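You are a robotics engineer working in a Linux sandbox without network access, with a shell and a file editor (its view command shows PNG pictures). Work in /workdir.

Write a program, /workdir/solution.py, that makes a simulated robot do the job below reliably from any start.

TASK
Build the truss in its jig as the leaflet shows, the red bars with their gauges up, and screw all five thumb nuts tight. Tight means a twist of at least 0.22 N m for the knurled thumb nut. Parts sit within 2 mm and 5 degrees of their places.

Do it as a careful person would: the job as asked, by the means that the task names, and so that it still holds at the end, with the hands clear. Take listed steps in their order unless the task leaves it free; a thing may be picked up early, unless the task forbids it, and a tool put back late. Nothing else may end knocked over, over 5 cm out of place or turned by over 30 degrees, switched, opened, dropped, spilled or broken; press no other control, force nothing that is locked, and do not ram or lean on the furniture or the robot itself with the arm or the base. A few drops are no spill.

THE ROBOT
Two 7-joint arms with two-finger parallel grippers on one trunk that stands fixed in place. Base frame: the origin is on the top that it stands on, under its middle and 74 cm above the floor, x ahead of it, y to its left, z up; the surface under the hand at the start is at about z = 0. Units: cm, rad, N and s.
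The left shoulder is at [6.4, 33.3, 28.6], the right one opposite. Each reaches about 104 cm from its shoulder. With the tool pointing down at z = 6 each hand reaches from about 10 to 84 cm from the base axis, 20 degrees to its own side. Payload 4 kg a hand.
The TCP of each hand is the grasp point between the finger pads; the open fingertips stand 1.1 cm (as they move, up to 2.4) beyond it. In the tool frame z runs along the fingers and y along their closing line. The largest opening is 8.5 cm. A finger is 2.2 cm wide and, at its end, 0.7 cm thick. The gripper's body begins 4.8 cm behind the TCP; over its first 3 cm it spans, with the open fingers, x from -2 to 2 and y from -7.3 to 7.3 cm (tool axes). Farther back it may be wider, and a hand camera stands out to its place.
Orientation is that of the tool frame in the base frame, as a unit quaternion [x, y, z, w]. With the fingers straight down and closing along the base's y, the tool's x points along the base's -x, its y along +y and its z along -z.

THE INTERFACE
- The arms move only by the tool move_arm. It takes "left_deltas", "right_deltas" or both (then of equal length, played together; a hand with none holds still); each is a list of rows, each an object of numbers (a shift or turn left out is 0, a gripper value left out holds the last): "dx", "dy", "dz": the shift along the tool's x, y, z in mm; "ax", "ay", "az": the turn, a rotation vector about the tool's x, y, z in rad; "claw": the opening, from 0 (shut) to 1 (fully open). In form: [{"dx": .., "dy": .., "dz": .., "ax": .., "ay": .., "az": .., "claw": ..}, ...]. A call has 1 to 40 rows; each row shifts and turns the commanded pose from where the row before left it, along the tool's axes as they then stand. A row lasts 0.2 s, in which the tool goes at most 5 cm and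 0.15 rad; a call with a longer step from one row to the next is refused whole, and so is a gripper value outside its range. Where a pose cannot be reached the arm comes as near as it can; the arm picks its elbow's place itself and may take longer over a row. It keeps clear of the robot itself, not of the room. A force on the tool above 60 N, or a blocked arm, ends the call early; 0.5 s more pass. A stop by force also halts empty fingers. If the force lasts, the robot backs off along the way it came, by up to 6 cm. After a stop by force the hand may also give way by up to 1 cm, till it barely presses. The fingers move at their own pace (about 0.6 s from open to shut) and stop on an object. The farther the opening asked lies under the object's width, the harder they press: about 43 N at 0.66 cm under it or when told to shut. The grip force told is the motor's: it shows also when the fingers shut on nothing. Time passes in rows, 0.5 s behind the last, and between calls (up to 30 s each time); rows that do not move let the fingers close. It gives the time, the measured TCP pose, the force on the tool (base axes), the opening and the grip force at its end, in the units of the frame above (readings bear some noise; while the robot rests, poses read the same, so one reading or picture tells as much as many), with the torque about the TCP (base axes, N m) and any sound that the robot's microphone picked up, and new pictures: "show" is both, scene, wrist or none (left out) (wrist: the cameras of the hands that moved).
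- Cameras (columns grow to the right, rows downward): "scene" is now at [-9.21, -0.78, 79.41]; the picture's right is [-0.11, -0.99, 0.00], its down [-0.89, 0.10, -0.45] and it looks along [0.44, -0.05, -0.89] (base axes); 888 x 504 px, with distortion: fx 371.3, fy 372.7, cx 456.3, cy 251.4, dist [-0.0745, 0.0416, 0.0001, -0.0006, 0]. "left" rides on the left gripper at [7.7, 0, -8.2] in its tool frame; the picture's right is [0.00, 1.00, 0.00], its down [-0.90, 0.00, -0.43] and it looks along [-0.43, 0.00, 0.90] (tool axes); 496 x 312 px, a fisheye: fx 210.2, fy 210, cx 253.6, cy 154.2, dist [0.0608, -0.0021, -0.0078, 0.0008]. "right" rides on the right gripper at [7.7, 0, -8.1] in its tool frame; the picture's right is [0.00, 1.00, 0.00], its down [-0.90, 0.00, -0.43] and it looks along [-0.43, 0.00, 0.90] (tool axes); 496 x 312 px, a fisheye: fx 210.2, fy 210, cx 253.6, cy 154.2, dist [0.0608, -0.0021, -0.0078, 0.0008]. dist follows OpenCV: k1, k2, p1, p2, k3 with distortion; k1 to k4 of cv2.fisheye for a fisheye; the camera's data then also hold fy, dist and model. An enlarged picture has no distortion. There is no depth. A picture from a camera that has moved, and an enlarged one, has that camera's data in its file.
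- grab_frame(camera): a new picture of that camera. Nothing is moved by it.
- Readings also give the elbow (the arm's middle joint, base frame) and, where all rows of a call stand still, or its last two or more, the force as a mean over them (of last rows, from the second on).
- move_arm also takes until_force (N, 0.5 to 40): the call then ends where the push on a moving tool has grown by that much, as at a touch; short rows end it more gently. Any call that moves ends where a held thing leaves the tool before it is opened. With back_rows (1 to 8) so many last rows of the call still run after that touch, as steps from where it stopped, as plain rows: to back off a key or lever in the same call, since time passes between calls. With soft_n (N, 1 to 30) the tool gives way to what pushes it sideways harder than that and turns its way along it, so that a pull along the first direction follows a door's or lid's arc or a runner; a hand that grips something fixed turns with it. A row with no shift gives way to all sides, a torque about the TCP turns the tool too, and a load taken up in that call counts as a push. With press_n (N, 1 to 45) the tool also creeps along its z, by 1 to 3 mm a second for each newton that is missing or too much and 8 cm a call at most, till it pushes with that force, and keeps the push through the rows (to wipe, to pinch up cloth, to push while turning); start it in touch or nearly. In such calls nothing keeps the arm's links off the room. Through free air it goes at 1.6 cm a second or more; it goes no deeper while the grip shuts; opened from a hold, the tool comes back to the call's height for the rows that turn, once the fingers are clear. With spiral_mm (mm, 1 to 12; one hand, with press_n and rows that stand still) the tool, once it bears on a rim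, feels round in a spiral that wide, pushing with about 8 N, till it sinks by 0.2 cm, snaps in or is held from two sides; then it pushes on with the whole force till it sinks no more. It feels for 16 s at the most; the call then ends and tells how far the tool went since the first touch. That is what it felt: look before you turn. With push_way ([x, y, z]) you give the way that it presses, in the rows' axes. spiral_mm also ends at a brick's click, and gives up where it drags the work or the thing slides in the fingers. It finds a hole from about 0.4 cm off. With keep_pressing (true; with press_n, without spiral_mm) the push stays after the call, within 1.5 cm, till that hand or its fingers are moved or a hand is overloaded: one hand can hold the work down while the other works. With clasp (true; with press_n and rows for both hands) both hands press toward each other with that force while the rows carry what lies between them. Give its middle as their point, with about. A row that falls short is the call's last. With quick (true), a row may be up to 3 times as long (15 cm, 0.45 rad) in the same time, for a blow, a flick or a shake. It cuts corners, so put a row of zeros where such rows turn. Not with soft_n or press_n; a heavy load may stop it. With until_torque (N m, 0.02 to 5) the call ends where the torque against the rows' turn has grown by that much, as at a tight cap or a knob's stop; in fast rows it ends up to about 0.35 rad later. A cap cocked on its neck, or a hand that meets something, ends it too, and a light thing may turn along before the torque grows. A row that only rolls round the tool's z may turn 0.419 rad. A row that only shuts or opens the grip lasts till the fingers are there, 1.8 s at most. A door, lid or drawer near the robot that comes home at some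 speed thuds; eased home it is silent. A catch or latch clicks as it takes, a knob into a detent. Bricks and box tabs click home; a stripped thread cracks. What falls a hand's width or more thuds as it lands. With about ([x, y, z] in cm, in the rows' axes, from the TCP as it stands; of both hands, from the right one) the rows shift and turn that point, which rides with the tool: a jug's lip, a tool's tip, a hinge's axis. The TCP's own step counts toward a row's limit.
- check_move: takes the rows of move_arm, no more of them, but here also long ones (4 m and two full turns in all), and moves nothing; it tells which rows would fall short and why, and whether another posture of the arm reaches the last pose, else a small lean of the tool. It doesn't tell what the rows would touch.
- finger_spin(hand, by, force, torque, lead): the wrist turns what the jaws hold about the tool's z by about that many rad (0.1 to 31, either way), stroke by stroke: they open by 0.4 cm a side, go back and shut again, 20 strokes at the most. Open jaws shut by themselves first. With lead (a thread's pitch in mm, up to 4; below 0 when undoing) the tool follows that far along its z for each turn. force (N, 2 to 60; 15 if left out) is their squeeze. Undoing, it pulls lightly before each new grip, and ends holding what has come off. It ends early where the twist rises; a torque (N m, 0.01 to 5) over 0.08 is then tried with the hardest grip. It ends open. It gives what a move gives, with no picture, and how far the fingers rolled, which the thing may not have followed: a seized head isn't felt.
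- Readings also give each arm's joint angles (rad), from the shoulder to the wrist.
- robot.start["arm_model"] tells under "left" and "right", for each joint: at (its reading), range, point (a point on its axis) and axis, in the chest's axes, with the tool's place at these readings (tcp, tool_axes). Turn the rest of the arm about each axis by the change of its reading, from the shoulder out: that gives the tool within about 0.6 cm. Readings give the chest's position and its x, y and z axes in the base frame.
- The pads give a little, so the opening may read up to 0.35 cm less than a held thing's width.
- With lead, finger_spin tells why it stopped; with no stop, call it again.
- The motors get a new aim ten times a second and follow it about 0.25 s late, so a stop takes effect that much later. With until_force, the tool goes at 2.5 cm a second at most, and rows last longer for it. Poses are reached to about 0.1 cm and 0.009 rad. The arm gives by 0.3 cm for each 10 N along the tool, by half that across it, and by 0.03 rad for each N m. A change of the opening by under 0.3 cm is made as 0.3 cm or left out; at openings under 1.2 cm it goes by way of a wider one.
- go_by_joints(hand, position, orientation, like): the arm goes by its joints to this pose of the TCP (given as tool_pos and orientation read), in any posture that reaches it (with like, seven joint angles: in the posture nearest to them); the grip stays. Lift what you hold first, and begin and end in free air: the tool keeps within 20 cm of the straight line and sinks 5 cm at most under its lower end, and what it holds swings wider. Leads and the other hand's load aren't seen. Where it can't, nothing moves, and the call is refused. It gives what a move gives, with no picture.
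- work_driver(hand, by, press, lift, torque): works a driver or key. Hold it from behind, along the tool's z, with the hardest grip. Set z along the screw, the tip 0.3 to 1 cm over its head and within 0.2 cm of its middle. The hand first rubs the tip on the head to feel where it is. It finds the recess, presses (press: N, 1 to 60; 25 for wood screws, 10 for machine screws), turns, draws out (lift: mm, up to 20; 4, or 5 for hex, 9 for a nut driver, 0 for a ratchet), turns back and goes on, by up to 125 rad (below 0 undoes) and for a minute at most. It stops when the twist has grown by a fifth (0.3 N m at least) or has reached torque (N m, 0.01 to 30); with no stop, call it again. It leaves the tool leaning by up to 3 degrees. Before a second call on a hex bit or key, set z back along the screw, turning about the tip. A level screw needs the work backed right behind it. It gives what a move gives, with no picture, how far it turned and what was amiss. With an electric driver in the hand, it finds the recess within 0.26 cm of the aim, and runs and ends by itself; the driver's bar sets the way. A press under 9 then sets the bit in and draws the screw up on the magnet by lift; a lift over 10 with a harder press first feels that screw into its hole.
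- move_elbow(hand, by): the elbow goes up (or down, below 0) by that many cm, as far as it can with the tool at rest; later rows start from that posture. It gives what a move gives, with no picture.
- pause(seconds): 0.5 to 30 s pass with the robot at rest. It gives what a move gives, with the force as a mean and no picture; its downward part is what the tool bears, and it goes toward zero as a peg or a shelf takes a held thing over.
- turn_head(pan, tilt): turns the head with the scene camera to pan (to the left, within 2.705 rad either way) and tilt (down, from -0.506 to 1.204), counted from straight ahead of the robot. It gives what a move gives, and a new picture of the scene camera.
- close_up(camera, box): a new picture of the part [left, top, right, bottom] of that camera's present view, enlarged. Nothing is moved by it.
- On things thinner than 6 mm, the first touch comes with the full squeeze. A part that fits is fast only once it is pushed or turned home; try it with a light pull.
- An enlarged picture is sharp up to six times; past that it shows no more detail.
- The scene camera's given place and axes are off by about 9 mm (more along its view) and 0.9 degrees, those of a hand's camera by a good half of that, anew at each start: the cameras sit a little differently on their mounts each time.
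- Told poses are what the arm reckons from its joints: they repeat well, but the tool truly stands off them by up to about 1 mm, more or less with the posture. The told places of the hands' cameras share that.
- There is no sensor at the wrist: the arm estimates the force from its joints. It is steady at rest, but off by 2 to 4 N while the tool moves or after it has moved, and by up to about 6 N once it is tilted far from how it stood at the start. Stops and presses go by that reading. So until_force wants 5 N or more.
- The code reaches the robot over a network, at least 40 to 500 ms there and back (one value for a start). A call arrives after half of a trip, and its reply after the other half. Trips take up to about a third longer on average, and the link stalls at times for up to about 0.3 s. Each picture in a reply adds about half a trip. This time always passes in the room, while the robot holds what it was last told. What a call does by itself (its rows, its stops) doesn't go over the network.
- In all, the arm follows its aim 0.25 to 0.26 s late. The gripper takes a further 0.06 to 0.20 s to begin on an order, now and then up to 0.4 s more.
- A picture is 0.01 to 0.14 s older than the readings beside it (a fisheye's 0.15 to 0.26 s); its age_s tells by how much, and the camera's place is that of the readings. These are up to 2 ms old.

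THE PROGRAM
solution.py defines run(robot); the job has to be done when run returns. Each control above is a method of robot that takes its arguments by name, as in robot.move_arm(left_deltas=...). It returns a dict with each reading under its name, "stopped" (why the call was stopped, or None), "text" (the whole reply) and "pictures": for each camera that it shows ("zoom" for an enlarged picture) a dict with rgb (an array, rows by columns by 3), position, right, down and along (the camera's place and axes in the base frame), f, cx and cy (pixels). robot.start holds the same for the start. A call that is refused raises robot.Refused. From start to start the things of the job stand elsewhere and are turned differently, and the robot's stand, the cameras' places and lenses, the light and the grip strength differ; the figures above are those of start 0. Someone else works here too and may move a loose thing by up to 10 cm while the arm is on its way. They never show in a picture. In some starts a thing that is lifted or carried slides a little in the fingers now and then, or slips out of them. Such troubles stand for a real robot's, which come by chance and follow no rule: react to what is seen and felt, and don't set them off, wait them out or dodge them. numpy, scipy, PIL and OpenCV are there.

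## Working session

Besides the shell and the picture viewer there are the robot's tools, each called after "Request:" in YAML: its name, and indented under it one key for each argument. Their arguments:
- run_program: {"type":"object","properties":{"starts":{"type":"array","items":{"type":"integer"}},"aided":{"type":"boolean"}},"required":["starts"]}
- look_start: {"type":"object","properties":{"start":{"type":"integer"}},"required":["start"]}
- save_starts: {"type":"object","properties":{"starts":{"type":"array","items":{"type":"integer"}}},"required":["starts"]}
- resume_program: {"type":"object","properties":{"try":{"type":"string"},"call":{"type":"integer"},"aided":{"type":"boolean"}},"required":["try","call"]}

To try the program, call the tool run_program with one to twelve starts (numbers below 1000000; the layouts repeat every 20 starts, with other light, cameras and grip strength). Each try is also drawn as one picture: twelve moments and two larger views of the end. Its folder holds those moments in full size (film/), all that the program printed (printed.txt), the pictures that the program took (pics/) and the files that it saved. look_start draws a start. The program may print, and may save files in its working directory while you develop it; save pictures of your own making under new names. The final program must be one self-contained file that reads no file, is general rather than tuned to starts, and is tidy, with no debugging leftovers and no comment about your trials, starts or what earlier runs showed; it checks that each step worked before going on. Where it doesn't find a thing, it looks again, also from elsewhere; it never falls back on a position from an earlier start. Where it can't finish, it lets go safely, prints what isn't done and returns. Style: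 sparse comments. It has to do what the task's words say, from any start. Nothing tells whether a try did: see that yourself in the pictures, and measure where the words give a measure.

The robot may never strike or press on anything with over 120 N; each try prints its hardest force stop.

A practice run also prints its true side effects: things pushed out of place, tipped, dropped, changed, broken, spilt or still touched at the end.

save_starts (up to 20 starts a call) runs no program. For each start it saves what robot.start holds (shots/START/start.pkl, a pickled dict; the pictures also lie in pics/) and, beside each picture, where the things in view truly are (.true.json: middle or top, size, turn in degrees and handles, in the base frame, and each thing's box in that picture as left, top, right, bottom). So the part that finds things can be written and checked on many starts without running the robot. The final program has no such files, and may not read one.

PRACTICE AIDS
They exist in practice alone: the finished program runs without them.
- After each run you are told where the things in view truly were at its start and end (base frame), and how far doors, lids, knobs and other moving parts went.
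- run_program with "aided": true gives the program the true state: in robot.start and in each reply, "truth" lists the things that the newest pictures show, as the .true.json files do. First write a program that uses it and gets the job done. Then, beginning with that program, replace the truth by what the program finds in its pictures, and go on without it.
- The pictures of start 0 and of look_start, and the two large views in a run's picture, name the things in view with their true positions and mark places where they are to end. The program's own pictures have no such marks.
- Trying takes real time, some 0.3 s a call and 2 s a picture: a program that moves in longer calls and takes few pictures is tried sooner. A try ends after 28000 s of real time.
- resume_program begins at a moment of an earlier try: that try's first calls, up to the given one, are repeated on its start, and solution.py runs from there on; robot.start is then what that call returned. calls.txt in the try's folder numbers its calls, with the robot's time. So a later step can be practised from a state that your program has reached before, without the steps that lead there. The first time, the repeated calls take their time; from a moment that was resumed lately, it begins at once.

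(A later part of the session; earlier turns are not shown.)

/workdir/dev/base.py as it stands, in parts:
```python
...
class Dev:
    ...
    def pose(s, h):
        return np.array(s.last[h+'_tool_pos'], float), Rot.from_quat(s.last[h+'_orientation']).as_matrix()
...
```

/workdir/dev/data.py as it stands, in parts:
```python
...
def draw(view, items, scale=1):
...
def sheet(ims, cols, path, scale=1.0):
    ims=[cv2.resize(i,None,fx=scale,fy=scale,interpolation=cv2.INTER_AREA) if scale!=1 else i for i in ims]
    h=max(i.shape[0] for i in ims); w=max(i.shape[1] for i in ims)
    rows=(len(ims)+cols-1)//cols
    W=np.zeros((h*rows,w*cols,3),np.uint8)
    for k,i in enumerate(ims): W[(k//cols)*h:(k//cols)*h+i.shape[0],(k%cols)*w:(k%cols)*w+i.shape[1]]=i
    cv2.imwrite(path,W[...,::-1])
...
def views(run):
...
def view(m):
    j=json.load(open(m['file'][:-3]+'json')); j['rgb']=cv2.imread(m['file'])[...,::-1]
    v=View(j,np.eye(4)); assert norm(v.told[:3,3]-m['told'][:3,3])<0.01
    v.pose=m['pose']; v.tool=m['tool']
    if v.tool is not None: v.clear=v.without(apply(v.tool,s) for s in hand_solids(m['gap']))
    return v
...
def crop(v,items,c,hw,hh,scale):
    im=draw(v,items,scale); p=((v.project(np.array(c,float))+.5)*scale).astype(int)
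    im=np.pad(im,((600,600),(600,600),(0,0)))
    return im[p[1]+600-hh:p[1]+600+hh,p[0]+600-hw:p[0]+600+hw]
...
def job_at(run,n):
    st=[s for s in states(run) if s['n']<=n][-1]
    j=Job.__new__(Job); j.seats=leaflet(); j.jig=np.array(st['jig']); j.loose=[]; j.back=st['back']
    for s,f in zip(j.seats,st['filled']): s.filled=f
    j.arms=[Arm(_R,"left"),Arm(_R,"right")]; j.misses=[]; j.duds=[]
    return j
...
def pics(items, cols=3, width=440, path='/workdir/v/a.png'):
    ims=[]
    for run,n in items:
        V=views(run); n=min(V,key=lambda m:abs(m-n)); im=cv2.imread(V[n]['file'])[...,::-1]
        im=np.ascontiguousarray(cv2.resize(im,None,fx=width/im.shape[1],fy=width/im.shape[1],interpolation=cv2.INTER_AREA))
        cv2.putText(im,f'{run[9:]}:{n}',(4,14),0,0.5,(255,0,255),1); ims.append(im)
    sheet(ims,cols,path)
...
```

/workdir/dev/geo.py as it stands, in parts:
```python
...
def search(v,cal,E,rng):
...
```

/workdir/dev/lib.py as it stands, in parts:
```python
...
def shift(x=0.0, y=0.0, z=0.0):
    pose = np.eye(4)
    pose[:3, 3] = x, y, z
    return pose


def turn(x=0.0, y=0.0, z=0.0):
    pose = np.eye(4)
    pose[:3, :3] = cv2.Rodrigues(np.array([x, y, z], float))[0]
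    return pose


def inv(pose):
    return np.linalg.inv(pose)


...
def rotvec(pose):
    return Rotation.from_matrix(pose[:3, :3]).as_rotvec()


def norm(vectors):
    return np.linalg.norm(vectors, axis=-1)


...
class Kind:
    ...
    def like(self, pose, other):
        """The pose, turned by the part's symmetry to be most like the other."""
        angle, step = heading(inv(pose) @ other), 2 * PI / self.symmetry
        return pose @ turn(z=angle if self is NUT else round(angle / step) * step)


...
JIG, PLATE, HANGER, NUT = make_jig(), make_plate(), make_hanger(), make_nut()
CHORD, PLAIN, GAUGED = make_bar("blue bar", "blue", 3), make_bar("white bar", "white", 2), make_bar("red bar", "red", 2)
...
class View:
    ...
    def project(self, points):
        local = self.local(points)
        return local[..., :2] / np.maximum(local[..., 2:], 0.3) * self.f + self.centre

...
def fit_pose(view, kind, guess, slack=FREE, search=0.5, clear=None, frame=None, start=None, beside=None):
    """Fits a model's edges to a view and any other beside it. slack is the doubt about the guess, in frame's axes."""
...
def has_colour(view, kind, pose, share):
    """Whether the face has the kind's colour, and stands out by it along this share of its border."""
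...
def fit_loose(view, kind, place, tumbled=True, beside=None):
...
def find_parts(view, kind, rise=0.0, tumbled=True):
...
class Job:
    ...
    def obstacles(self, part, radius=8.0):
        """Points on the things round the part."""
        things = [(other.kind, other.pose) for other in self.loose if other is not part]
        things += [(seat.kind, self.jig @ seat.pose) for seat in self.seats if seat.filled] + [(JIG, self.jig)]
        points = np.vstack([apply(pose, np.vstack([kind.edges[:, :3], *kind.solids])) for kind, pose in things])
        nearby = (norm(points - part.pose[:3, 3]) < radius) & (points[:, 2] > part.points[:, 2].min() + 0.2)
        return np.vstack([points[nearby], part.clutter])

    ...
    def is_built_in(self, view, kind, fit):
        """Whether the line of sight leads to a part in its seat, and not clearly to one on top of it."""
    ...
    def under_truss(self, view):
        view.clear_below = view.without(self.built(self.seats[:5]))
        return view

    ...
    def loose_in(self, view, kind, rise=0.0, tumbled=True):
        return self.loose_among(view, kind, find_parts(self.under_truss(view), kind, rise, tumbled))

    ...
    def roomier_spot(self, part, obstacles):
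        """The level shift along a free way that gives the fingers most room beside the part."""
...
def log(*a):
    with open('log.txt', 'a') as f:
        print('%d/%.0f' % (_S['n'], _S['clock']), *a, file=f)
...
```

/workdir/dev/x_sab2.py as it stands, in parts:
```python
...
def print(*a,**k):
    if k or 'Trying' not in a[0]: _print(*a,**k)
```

```bash
cd /workdir && sed -n 432,470p runs/023_start131/log.txt | cut -c1-200; grep -n "of 12" runs/023_start131/log.txt | cut -c1-200
```

```text
565/1045 seat 12 load hanger
565/1045   options 180 [(1.58, 'right', 0.0, 0.0), (2.31, 'right', 0.09, 0.61), (2.47, 'right', 0.09, 0.61)]
569/1057    look 0.96 [21.608 34.331  1.565] [-0.062  0.041 -0.096] [-0.017  0.024  0.002] 0.009
569/1057    level [21.627 34.327  1.599]
572/1062   grip right 2.73 20.2 [ 0.093  0.008 -0.025] [0.5, 0.6, 2.0] [1.183, 1.258, -0.627, 0.66, 0.611, 1.34, -1.564]
574/1064    stop stopped in row 6 (right hand): the held thing left the tool []
574/1064 TROUBLE the right arm stopped: stopped in row 6 (right hand): the held thing left the tool; the commanded pose is now the measured one
589/1088 seat 12 load hanger
616/1126   found load hanger [19.98  27.115  1.246] 0.43 0.8
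620/1136    look 0.97 [20.174 27.243  1.343] [0.194 0.127 0.097] [ 0.022 -0.104  0.091] 0.517
623/1139    aside (0.98, array([20.183, 27.298,  1.496]), 0.57)
623/1139   options 46 [(5.03, 'right', 0.42, 1.46), (5.19, 'right', 0.51, 1.67), (5.71, 'right', 0.42, 1.46)]
626/1143    trim 0.96 1.0 [ 0.006 -0.011 -0.033]
629/1148   grip right 2.73 18.6 [ 0.033  0.007 -0.06 ] [0.4, -0.5, 2.4] [1.087, 1.354, -1.012, 0.644, 0.869, 1.613, 0.391]
632/1151    hold 0.9 0.88 [0.023 0.02  0.013] [ 0.    -0.     0.003] gap 2.73 free 0.87 -0.008
632/1151    jig 1.0 0.2 [-0.076  0.032  0.074] [ 0.005 -0.002 -0.002]
632/1151    plate 1 0.0 0.0 [0. 0. 0.] 0.0
633/1155    pre [0.    0.048 0.979] [ 0.002 -0.005 -0.   ]
634/1158    low [-0.01   0.058 -0.091] [ 0.002 -0.003 -0.   ] [-0.5, -3.4, 11.0] [0.396, 1.354, -1.412, 1.635, 0.965, 1.237, 1.216]
634/1158    height -0.09
637/1161   straighten [0.394, 1.316, -1.435, 1.628, 0.929, 1.264, 1.216]
642/1176    jig 0.95 0.07 [-0.043 -0.018  0.012] [ 0.     0.    -0.002]
642/1176    plate 1 0.67 0.31 [-0.04  -0.084 -0.   ] -0.008
642/1176    sight 0.89 1.0 0.12 0.02 [-0.006  0.099 -0.016] 0.0 free 0.91 0.06 of 12
642/1176 seat 13 thumb nut
645/1180    jig 1.0 0.17 [0.006 0.026 0.049] [ 0.004 -0.005  0.   ]
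645/1180    plate 0 1.0 0.64 [ 0.002 -0.022  0.001] -0.019
645/1180    plate 1 1.0 0.3 [-0.064 -0.026 -0.002] -0.002
645/1180    sight 0.96 1.0 0.04 0.01 [-0.024  0.027 -0.012] 0.006 free 0.99 0.17 of 5
648/1182    jig 1.0 0.13 [-0.007  0.013  0.033] [ 0.002 -0.004  0.   ]
648/1182    plate 1 0.0 0.0 [0. 0. 0.] -0.0
648/1182    plate 2 1.0 0.39 [-0.03  -0.042 -0.001] 0.011
648/1182    sight 0.99 1.0 0.1 0.02 [-0.055  0.06  -0.016] 0.004 free 0.99 0.29 of 6
651/1185    jig 1.0 0.16 [-0.048  0.044  0.028] [-0.003 -0.004 -0.002]
651/1185    plate 3 1.0 0.48 [-0.031 -0.007  0.001] 0.011
651/1185    plate 4 1.0 0.39 [-0.063 -0.005 -0.001] -0.01
651/1185    sight 0.97 1.0 0.02 0.02 [-0.001  0.022 -0.013] 0.005 free 0.96 0.25 of 7
654/1188    jig 0.92 0.17 [ 0.047 -0.006  0.069] [-0.003 -0.001  0.   ]
654/1188    plate 3 1.0 0.5 [-0.036 -0.02   0.   ] 0.008
455:642/1176    sight 0.89 1.0 0.12 0.02 [-0.006  0.099 -0.016] 0.0 free 0.91 0.06 of 12
487:666/1199    sight 0.89 1.0 0.14 0.0 [-0.041  0.115  0.003] 0.003 free 0.88 0.08 of 12
```

```bash
cd /workdir/dev && python3 -c "
from data import *
pics([('023_start131',569),('023_start131',620),('023_start131',623),('023_start131',632),('023_start131',642),('023_start131',666)],3,440)
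"
```

```text
(no output)
```

View /workdir/v/a.png

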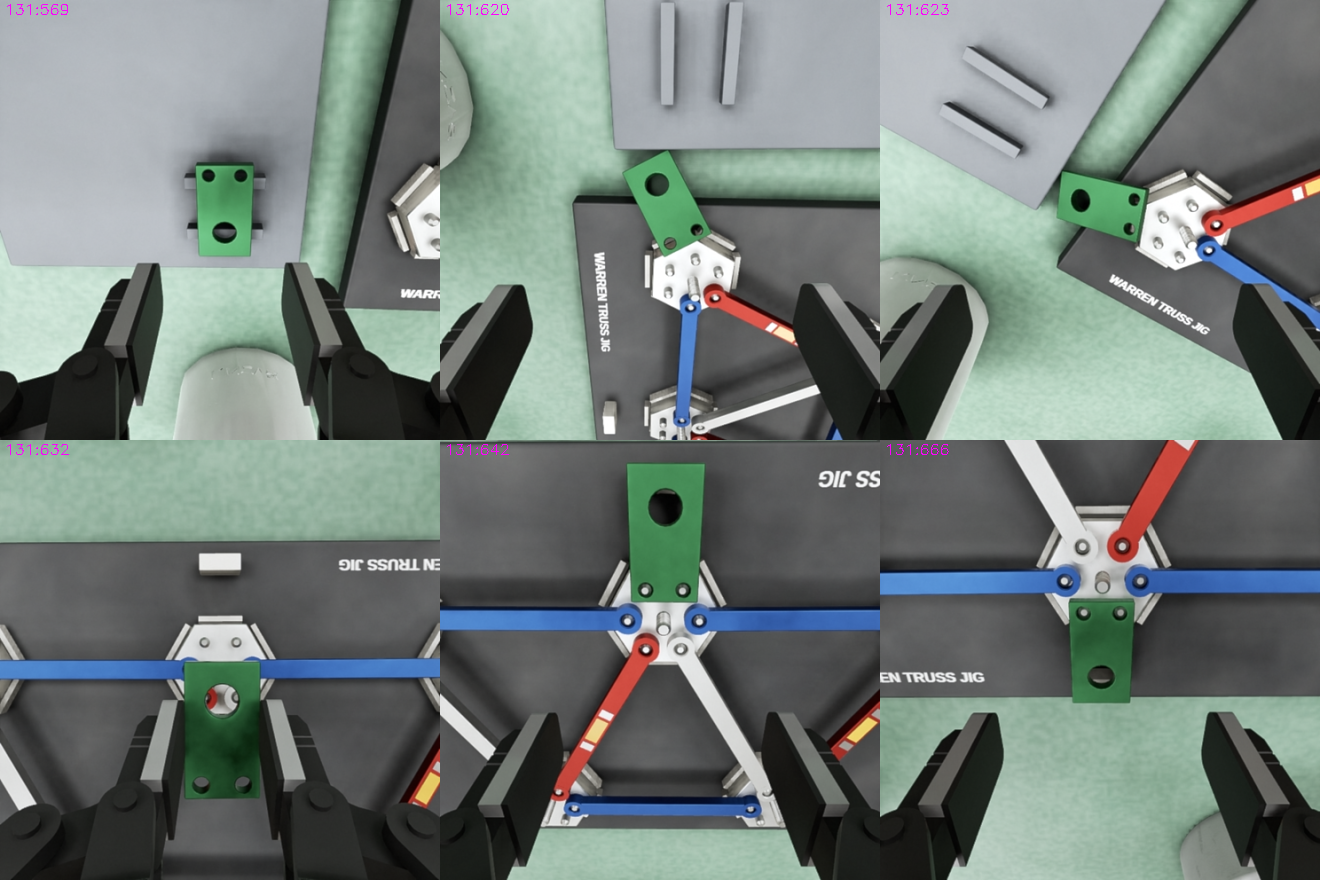

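```bash
cd /workdir/dev && grep -n "of 12" ../runs/023_start13[0,3]/log.txt | cut -c1-160; python3 -c "
from data import *
import re
def cut(run,n,box):
    V=views(run); im=cv2.imread(V[n]['file'])[...,::-1]; s=im.shape[1]/440
    x0,y0,x1,y1=[int(b*s) for b in box]; return cv2.resize(im[y0:y1,x0:x1],None,fx=2.5,fy=2.5,interpolation=cv2.INTER_CUBIC)
a=cut('023_start131',632,(160,200,280,380))
L=open('../runs/023_start130/log.txt').read().split('seat 12')[-1]
n=int(re.search(r'(\d+)/\d+ +hold',L)[1])
b=cut('023_start130',n,(160,200,280,380))
sheet([a,b,cut('023_start131',569,(160,120,280,300))],3,'/workdir/v/a.png')
"
```

```text
../runs/023_start130/log.txt:285:368/625    sight 0.9 1.0 0.16 0.01 [-0.074 -0.101 -0.005] 0.005 free 0.89 0.12 of 12
../runs/023_start130/log.txt:317:392/649    sight 0.93 1.0 0.15 0.0 [-0.074 -0.093 -0.004] 0.005 free 0.92 0.1 of 12
../runs/023_start133/log.txt:308:401/815    sight 0.26 1.0 0.13 0.0 [ 0.019 -0.125 -0.001] 0.001 free 0.32 0.23 of 12
../runs/023_start133/log.txt:312:407/833    sight 0.28 1.0 0.22 0.0 [ 0.074 -0.188 -0.001] 0.004 free 0.29 0.33 of 12
../runs/023_start133/log.txt:315:411/845    sight 0.24 1.0 0.13 0.0 [ 0.095 -0.082 -0.002] 0.003 free 0.33 0.08 of 12
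../runs/023_start133/log.txt:338:444/914    sight 0.93 1.0 0.06 0.01 [ 0.031 -0.009 -0.005] 0.005 free 0.94 0.21 of 12
../runs/023_start133/log.txt:370:468/944    sight 0.91 1.0 0.07 0.01 [ 0.043 -0.015 -0.009] 0.007 free 0.9 0.13 of 12
```

View /workdir/v/a.png

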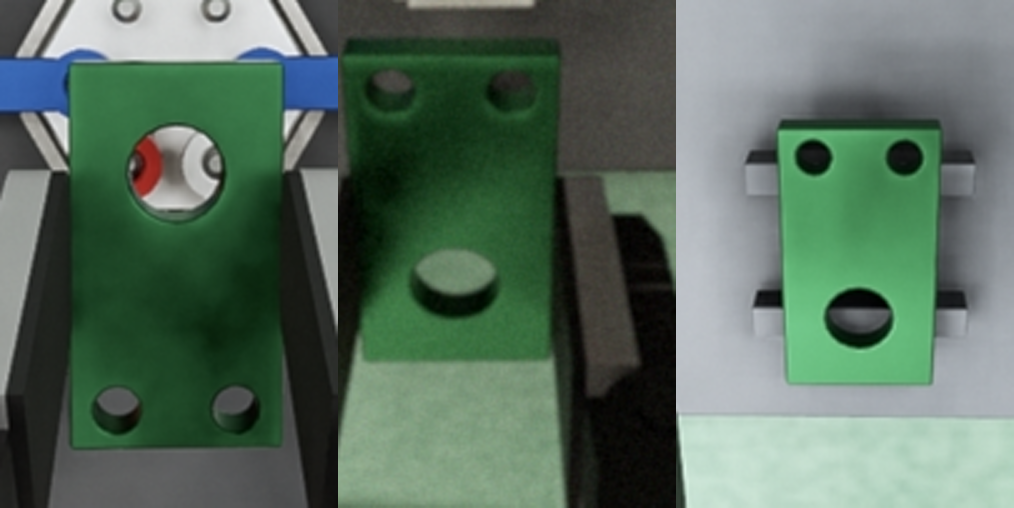

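```bash
cd /workdir && awk -F'[/ ]' '$1>=425 && $1<=560' runs/023_start135/log.txt | grep -v "runs on" | cut -c1-170 | head -70
```

```text
426/1246    look 0.92 [ 37.431 -21.236   1.93 ] [-0.068 -0.18   0.148] [-0.001 -0.002 -0.001] 0.011
426/1246    level [ 37.419 -21.233   1.888]
427/1248    snug 1.1 1.96
430/1253   grip right 0.92 39.8 [ 0.031 -0.003 -0.003] [1.5, 0.5, 3.6] [0.209, 0.569, -0.192, 2.211, 0.281, 0.382, -0.634]
433/1258 SABOTAGE 6 16 8 white bar [28.55 -6.05  8.99]
433/1258 TROUBLE sabotage
439/1266   found white bar [ 29.701 -10.208   1.412] 0.03 1.0
439/1266   found white bar [ 37.533 -34.679   1.72 ] 0.01 1.0
439/1266 seat 8 white bar
439/1266   options 482 [(0.48, 'right', 0.0, 0.0), (0.7, 'left', 0.0, 0.0), (0.94, 'left', 0.0, 0.0)]
442/1283    look 0.96 [ 30.367 -10.623   0.148] [ 0.666 -0.415 -1.264] [-0.001 -0.041  0.003] 0.01
442/1283    level [ 30.349 -10.628   0.078]
445/1293    stop stopped in row 13 (right hand): touch []
445/1293    slide [4.362 1.286] [-0.003 -0.014 -0.462] [ 0.    -0.76   2.373]
445/1293 TROUBLE the fingers did not come down on a white bar
449/1301   found white bar [29.668 -8.792  1.387] 0.03 0.97
450/1301   found white bar [ 37.548 -34.995   1.747] 0.01 1.0
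450/1301 seat 8 white bar
450/1301   options 504 [(3.62, 'right', 0.0, 1.84), (3.83, 'left', 0.0, 1.84), (4.02, 'left', 0.17, 2.66)]
453/1315    look 0.96 [30.388 -9.172  0.185] [ 0.72  -0.38  -1.202] [0.001 0.038 0.001] 0.01
453/1315    level [30.352 -9.178  0.099]
454/1318    snug -1.25 1.28
456/1322    stop stopped in row 6 (right hand): touch []
456/1322    met [ 0.061 -0.079 -1.551]
456/1322 TROUBLE the fingers met something beside a white bar
460/1330   found white bar [29.669 -8.791  1.385] 0.03 0.97
461/1330   found white bar [ 37.553 -34.998   1.74 ] 0.01 1.0
461/1330 seat 8 white bar
461/1330   options 504 [(6.62, 'right', 0.0, 1.84), (6.81, 'left', 0.51, 4.4), (6.83, 'left', 0.0, 1.84)]
464/1343    look 0.92 [30.386 -9.075  0.212] [ 0.718 -0.283 -1.173] [0.002 0.04  0.   ] 0.011
464/1343    level [30.343 -9.08   0.112]
467/1353    stop stopped in row 13 (right hand): touch []
467/1353    slide [-0.005  0.2  ] [-0.027  0.085 -0.387] [0.415 1.175 2.575]
469/1356 seat 8 white bar
469/1356   options 494 [(4.54, 'right', 0.09, 3.33), (4.84, 'left', 0.09, 3.33), (4.86, 'right', 0.17, 3.55)]
472/1360    look 0.91 [30.36  -9.146  0.125] [ 0.021 -0.266  0.013] [-0.003  0.003  0.002] 0.004
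472/1360    level [30.348 -9.149  0.099]
473/1362    snug -1.28 1.28
475/1366    stop stopped in row 6 (right hand): touch []
475/1366    met [ 0.151 -0.094 -1.54 ]
475/1366 TROUBLE the fingers met something beside a white bar
479/1373   found white bar [29.687 -8.785  1.4  ] 0.03 0.97
480/1373   found white bar [ 37.552 -34.997   1.741] 0.01 1.0
480/1373 seat 8 white bar
480/1373   options 504 [(6.55, 'right', 0.0, 1.84), (6.76, 'left', 0.0, 1.84), (6.81, 'left', 0.51, 4.4)]
483/1386    look 0.96 [30.4   -9.139  0.154] [ 0.714 -0.354 -1.246] [ 0.003  0.035 -0.   ] 0.007
483/1386    level [30.372 -9.145  0.09 ]
486/1398    stop stopped in row 13 (right hand): touch []
486/1398    slide [1.787 0.527] [ 0.003  0.049 -0.425] [-0.415  1.175  2.575]
488/1403 seat 8 white bar
488/1403   options 484 [(3.71, 'right', 0.0, 0.0), (4.12, 'left', 0.0, 0.0), (4.51, 'left', 0.0, 0.0)]
491/1407    look 0.92 [31.404 -9.022  0.059] [-0.755 -0.403 -0.031] [-0.024 -0.003  0.015] 0.024
491/1407    level [31.41  -9.034  0.074]
492/1409    snug -1.38 1.28
494/1413    stop stopped in row 5 (right hand): touch []
494/1413    met [ 0.095 -0.121 -1.577]
494/1413 TROUBLE the fingers met something beside a white bar
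498/1421   found white bar [30.783 -8.671  1.3  ] 0.03 1.0
499/1421   found white bar [ 37.548 -34.994   1.749] 0.01 1.0
499/1421 seat 8 white bar
499/1421   options 494 [(5.29, 'right', 0.0, 1.84), (5.51, 'left', 0.0, 1.84), (5.92, 'right', 0.09, 2.45)]
502/1434    look 0.96 [31.43  -9.007  0.099] [ 0.648 -0.336 -1.201] [-0.001 -0.029  0.001] 0.005
502/1434    level [31.421 -9.011  0.079]
505/1444    stop stopped in row 13 (right hand): touch []
505/1444    slide [0.732 0.216] [-0.025  0.042 -0.394] [-0.415 -1.175  2.575]
507/1448 seat 8 white bar
507/1448   options 480 [(6.89, 'right', 0.0, 0.0), (7.3, 'left', 0.0, 0.0), (7.31, 'right', 0.09, 0.61)]
510/1452    look 0.96 [31.977 -9.01   0.076] [-0.176 -0.215 -0.003] [0.003 0.001 0.   ] 0.003
510/1452    level [31.98  -9.011  0.085]
511/1454    snug -1.38 1.28
```

```bash
cd /workdir && for f in runs/02[0-3]*/log.txt; do grep -h -A5 " slide " $f | grep -E " slide | look " | sed "s|^|${f:5:12} |" | cut -c1-150; done | awk '!/023_start135/' | head -60; cd dev; python3 -c "
from data import *
pics([('023_start135',442),('023_start135',453),('023_start135',491)],3,440)
"
```

```text
020_start208 250/403    slide [ 0.285 -0.165] [ 0.041  0.049 -0.009]
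020_start208 255/408    look 0.95 [ 34.171 -10.254  -0.014] [ 0.077 -0.09  -0.05 ] [-0.001  0.005  0.002] 0.005
020_start208 269/438    slide [0.13  0.075] [-0.03   0.067  0.025]
020_start208 274/442    look 0.93 [ 34.384 -10.185   0.003] [ 0.054 -0.003 -0.019] [-0.001  0.003  0.001] 0.003
022_start208 247/408    slide [-11.102   0.006] [0.107 0.013 0.042] [0.    0.    2.373]
022_start208 255/433    look 0.91 [ 23.055 -10.187   0.084] [ 0.364 -0.16   0.09 ] [-0.001 -0.007 -0.001] 0.008
023_start124 461/812    slide [-13.878  -0.016] [ 0.06  -0.042 -0.174] [0.    0.38  2.373]
023_start124 468/837    look 0.99 [ 19.735 -10.058   0.61 ] [ 0.597 -0.21  -0.028] [ 0.011 -0.008  0.003] 3.093
023_start133 154/315    slide [-0.867 -4.464] [ 0.018  0.005 -0.46 ] [ 0.    -1.347  2.575]
023_start133 176/375    slide [-0.355 -1.828] [-0.049  0.021 -0.314] [0.    0.    2.373]
023_start133 181/383    look 0.96 [ 38.198 -10.596   0.104] [ 0.157  0.06  -0.041] [-0.011  0.014 -0.003] 0.065
023_start133 236/486    slide [0.449 2.285] [ 0.08  -0.067 -0.052] [-0.     0.     2.373]
023_start133 241/494    look 0.86 [ 37.04  -21.451   0.828] [-0.411 -0.849 -0.358] [-0.002  0.069  0.052] 0.003
023_start133 270/573    slide [-0.158  0.462] [-0.002 -0.024 -0.073] [-0.     0.     2.373]
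023_start133 275/579    look 0.86 [ 36.887 -20.855   0.802] [-0.007  0.109 -0.057] [-0.005  0.007 -0.001] 0.009
023_start137 474/1533    slide [-1.531 -1.754] [0.07  0.004 0.041] [0.    0.38  2.373]
023_start137 479/1540    look 0.97 [ 36.586 -25.861   1.792] [0.487 0.298 0.046] [0.002 0.008 0.026] 0.008
023_start137 494/1572    slide [0.23 1.17] [-0.022 -0.117  0.019] [0.    0.    2.373]
023_start137 499/1578    look 0.97 [ 36.896 -24.639   1.75 ] [0.084 0.084 0.003] [-0.004 -0.005  0.001] 0.006
023_start137 784/2150    slide [-0.39  -0.027] [ 0.056 -0.01  -0.019] [0.    0.    2.373]
023_start137 789/2155    look 0.92 [ 36.74  -19.766   1.869] [-0.034 -0.019  0.075] [-0.003 -0.01  -0.001] 0.011
023_start137 849/2276    slide [-0.548  0.269] [-0.04   0.061  0.008] [ 0.    -0.     2.373]
023_start137 854/2283    look 0.93 [ 37.27  -34.405   1.825] [ 0.188 -0.032  0.047] [ 0.003  0.006 -0.003] 0.007
```

View /workdir/v/a.png

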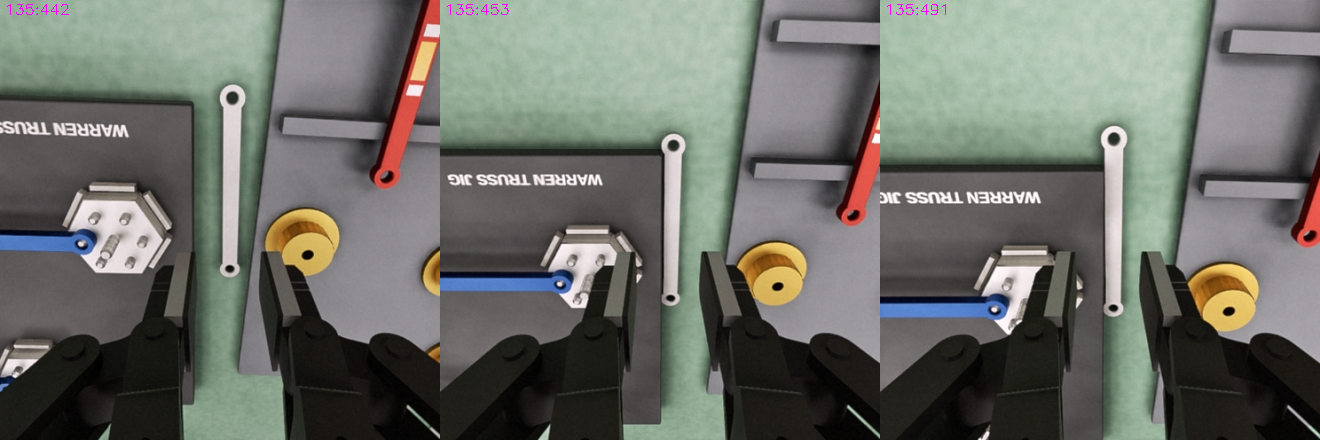

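```bash
cd /workdir/dev && cat > t_room.py <<'E'
from data import *
import matplotlib; matplotlib.use('Agg'); import matplotlib.pyplot as plt
E
python3 t_room.py 2>&1 | tail -1
cat > t_room.py <<'E'
from data import *
def case(run,n,kind,near_xy):
    j=job_at(run,n); v=view(views(run)[n])
    ps=j.loose_in(v,kind); p=min(ps,key=lambda p:norm(p.pose[:2,3]-near_xy))
    j.loose=[p]+[q for k in (NUT,GAUGED) for q in j.loose_in(v,k) if k is not kind]
    return j,v,p
if __name__=='__main__':
  ims=[]
  for n in (442,464,491):
    j,v,p=case('023_start135',n,PLAIN,(30.4,-9.5))
    ob=j.obstacles(p,20.0); t=time.time(); off=j.roomier_spot(p,ob); print(n,p.pose[:3,3],(inv(j.jig)@p.pose)[:3,3],off,time.time()-t,len(p.clutter))
    im=draw(v,[(p.kind,p.pose,(255,0,0))],2)
    for q in v.project(ob): cv2.circle(im,tuple(int(x) for x in np.clip(q*2,-5000,5000)),2,(255,0,255),-1)
    ims.append(im)
  sheet(ims,3,'/workdir/v/a.png',440/ims[0].shape[1])
E
OMP_NUM_THREADS=1 python3 t_room.py
```

```text
ModuleNotFoundError: No module named 'matplotlib'
442 [ 30.367 -10.623   0.148] [-19.011  -1.803   0.148] [4.362 1.286] 1.1183419227600098 163
464 [30.386 -9.075  0.212] [-17.464  -1.861   0.212] [-0.005  0.2  ] 1.2203850746154785 80
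491 [31.42  -9.032  0.101] [-17.447  -2.896   0.101] [0.732 0.216] 1.2193968296051025 99
```

View /workdir/v/a.png

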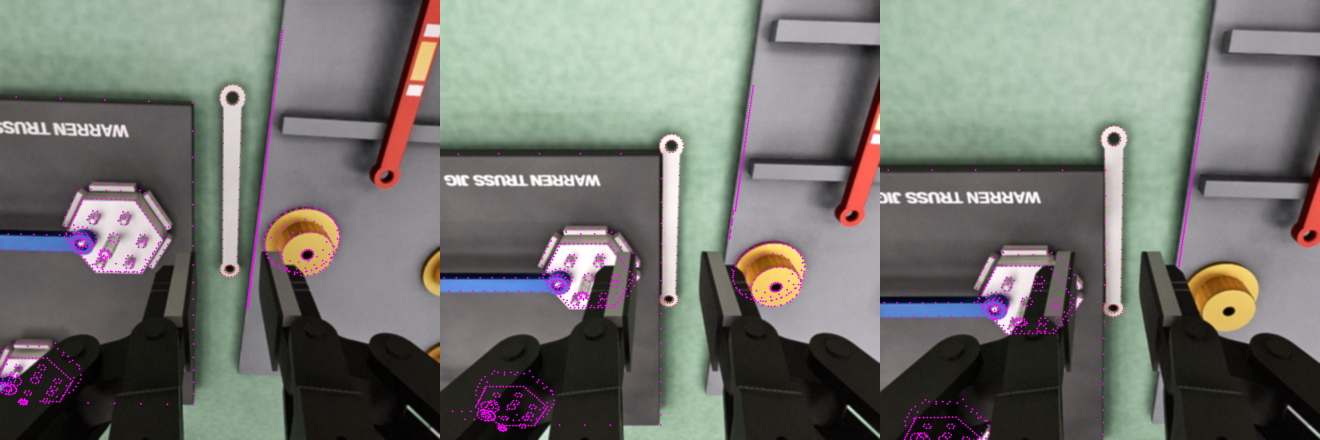

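```bash
cd /workdir && grep -n "SABOTAGE\|left the tool \[" runs/023_start136/log.txt | tail -2;  n=$(grep -n "SABOTAGE\|left the tool \[" runs/023_start136/log.txt | tail -1 | cut -d: -f1); sed -n "$n,\$p" runs/023_start136/log.txt | grep -v "runs on" | cut -c1-150 | head -40
```

```text
147:234/493 SABOTAGE 11 16 5 blue bar [30.63  6.36  9.04]
254:373/739 SABOTAGE 17 24 9 white bar [24.93 17.2   8.97]
373/739 SABOTAGE 17 24 9 white bar [24.93 17.2   8.97]
373/739 TROUBLE sabotage
382/768   found white bar [26.518  9.092  1.828] 0.18 0.87
382/768 seat 9 white bar
382/768   options 476 [(13.34, 'right', 0.09, 0.61), (13.92, 'right', 0.0, 0.0), (14.11, 'right', 0.0, 1.84)]
386/776 TROUBLE a white bar is not where it was seen
389/786 seat 9 white bar
394/810   found white bar [26.503  9.035  1.744] 0.18 0.88
394/810   options 476 [(13.25, 'right', 0.0, 0.0), (13.52, 'right', 0.09, 0.61), (14.72, 'right', 0.0, 0.0)]
398/818 TROUBLE a white bar is not where it was seen
401/827 seat 9 white bar
421/887   found white bar [36.584  1.444  2.306] 1.42 0.78
425/894 TROUBLE a white bar is not where it was seen
428/905 seat 9 white bar
445/958   found white bar [35.55   2.172  2.592] 1.33 0.75
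449/965    look 0.79 [26.476 10.34   2.073] [-9.074  8.168 -0.519] [-1.09  -0.961 -0.625] 0.112
449/965   options 506 [(13.92, 'right', 0.17, 0.82), (14.04, 'right', 0.09, 0.61), (14.3, 'right', 0.0, 1.84)]
453/973 TROUBLE a white bar is not where it was seen
456/983 seat 9 white bar
476/1046   found white bar [36.589  1.402  2.368] 1.41 0.75
480/1053 TROUBLE a white bar is not where it was seen
483/1064 seat 9 white bar
497/1109   found white bar [28.294 10.427  5.295] 1.15 0.77
501/1117 TROUBLE a white bar is not where it was seen
504/1126 seat 9 white bar
518/1169   found white bar [28.292 10.498  5.179] 1.12 0.75
522/1177 TROUBLE a white bar is not where it was seen
525/1187 seat 9 white bar
554/1259   found white bar [ 25.015 -44.742   4.675] 1.33 0.92
554/1259   found white bar [ 21.062 -47.298   1.026] 1.11 0.82
554/1259   found white bar [ 22.21  -46.144   3.883] 0.0 0.71
558/1263 TROUBLE a white bar is not where it was seen
561/1269 seat 9 white bar
572/1305   found white bar [ 40.438 -16.259   1.083] 0.14 0.9
572/1305   options 244 [(6.59, 'right', 0.42, 4.18), (6.7, 'right', 0.42, 4.18), (6.87, 'right', 0.51, 4.4)]
572/1305   straighten [0.176, 0.867, -1.431, 1.794, 0.895, 1.321, 0.112]
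578/1320 TROUBLE a white bar is not where it was seen
581/1329 seat 9 white bar
601/1385   found white bar [36.568 -1.15   5.452] 1.66 0.77
606/1398    look 0.74 [35.654  5.861  1.058] [-0.914  7.011 -4.394] [ 0.072 -0.014  0.386] 1.735
```

```bash
cd /workdir/dev && cat > t_b.py <<'E'
from data import *
run='023_start136'; V=views(run); ims=[]
for n in (382,386,398,449,453,394):
    n=min(V,key=lambda m:abs(m-n)); j=job_at(run,n); v=j.under_truss(view(V[n]))
    fs=[f for r in (0,2) for f in find_parts(v,PLAIN,r)]
    s=j.jig@j.seats[8].pose
    for f in fs: print(n,round(f.support,2),round(f.seen,2),(inv(s)@f.pose)[:3,3],rotvec(inv(s)@PLAIN.like(f.pose,s)),j.is_built_in(v,PLAIN,f))
    im=draw(v,[(PLAIN,f.pose,(255,0,0)) for f in fs],2); ims.append(cv2.resize(im,None,fx=440/im.shape[1],fy=440/im.shape[1],interpolation=cv2.INTER_AREA))
sheet(ims,3,'/workdir/v/a.png')
E
OMP_NUM_THREADS=1 python3 t_b.py
```

```text
382 0.87 0.75 [ 1.096 -1.495 -0.772] [-0.012 -0.179  0.049] False
382 0.85 1.0 [ 1.881 -0.871  0.756] [ 0.001 -0.007 -0.001] False
386 0.76 0.82 [ 12.441 -18.322   0.679] [1.187 0.673 0.774] False
398 0.9 1.0 [ 15.866 -12.65    0.643] [0.809 0.479 0.874] False
398 0.84 0.63 [ 11.716 -16.918   2.268] [1.035 0.582 0.863] False
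449 0.87 1.0 [ 13.727 -19.81   -1.064] [0.803 0.388 0.996] False
449 0.79 0.75 [ 1.747 -0.429 -0.527] [ 0.007 -0.112 -0.05 ] False
449 0.79 1.0 [ 12.438 -18.302   3.494] [1.112 0.665 0.804] False
394 0.88 0.81 [ 1.052 -1.535 -0.856] [-0.014 -0.183  0.051] False
```

View /workdir/v/a.png

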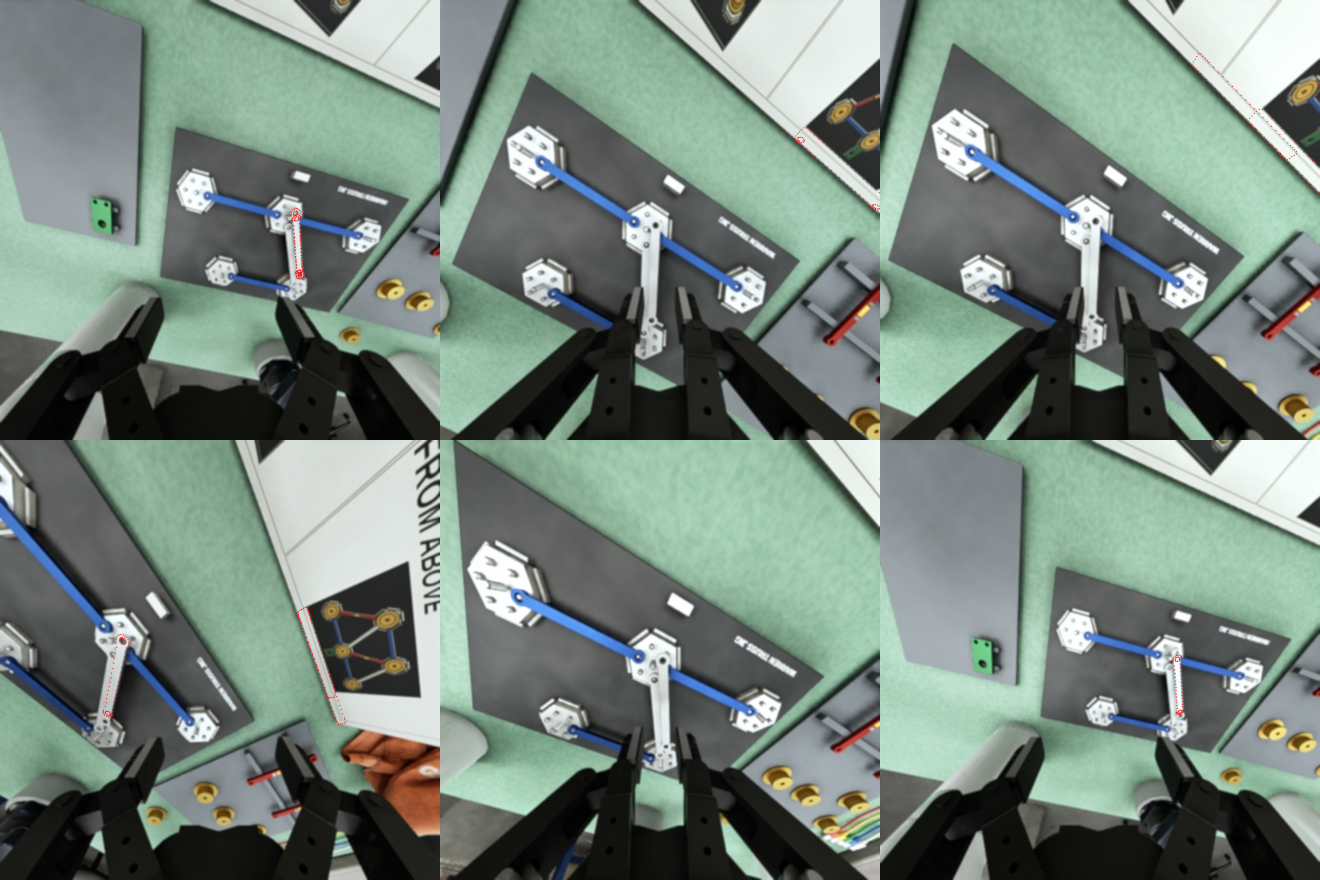

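```bash
cd /workdir/dev && cat > t_b.py <<'E'
from data import *
run='023_start136'; V=views(run); ims=[]
for n in (385,397,449,452):
    j=job_at(run,n); v=j.under_truss(view(V[n]))
    s=j.jig@j.seats[8].pose
    for g in (s@shift(1.88,-0.87,0.7), s@shift(1.096,-1.495,-0.772)@turn(-0.012,-0.179,0.049)):
        f=fit_pose(v,PLAIN,g,(1.5,1.5,1,0.04,0.3,0.3),0.6); fl=fit_loose(v,PLAIN,g)
        print(n,round(f.support,2),round(f.seen,2),(inv(s)@f.pose)[:3,3],rotvec(inv(s)@PLAIN.like(f.pose,s)),j.is_built_in(v,PLAIN,f),[has_colour(v,PLAIN,f.pose,x) for x in (0.4,0.65)], fl and (round(fl.support,2),(inv(s)@fl.pose)[:3,3],j.is_built_in(v,PLAIN,fl)))
    ims.append(crop(v,[(PLAIN,f.pose,(255,0,0))],f.pose[:3,3],150,260,2))
sheet(ims,4,'/workdir/v/a.png')
E
OMP_NUM_THREADS=1 python3 t_b.py
```

```text
385 0.83 1.0 [ 1.884 -0.912  0.458] [-0.003  0.046 -0.006] True [True, True] (0.83, array([ 1.884, -0.912,  0.458]), True)
385 0.48 0.87 [ 1.228 -0.918 -0.594] [-0.007 -0.191 -0.005] True [True, True] (0.77, array([ 1.09 , -0.623,  0.474]), True)
397 0.83 1.0 [ 1.853 -0.924  0.429] [ 0.001  0.046 -0.006] True [True, True] (0.83, array([ 1.853, -0.924,  0.429]), True)
397 0.45 0.86 [ 1.24  -0.931 -0.629] [-0.005 -0.207 -0.004] False [True, True] None
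449 0.79 1.0 [ 1.7   -0.851  0.38 ] [-0.005  0.02   0.008] True [True, True] None
449 0.46 1.0 [ 0.966 -1.643 -0.434] [-0.021 -0.079  0.111] False [False, False] None
452 0.87 1.0 [ 1.764 -0.886  0.398] [ 0.     0.034 -0.005] True [True, False] None
452 0.5 0.89 [ 0.989 -0.905 -0.255] [-0.012 -0.162 -0.003] True [True, False] None
```

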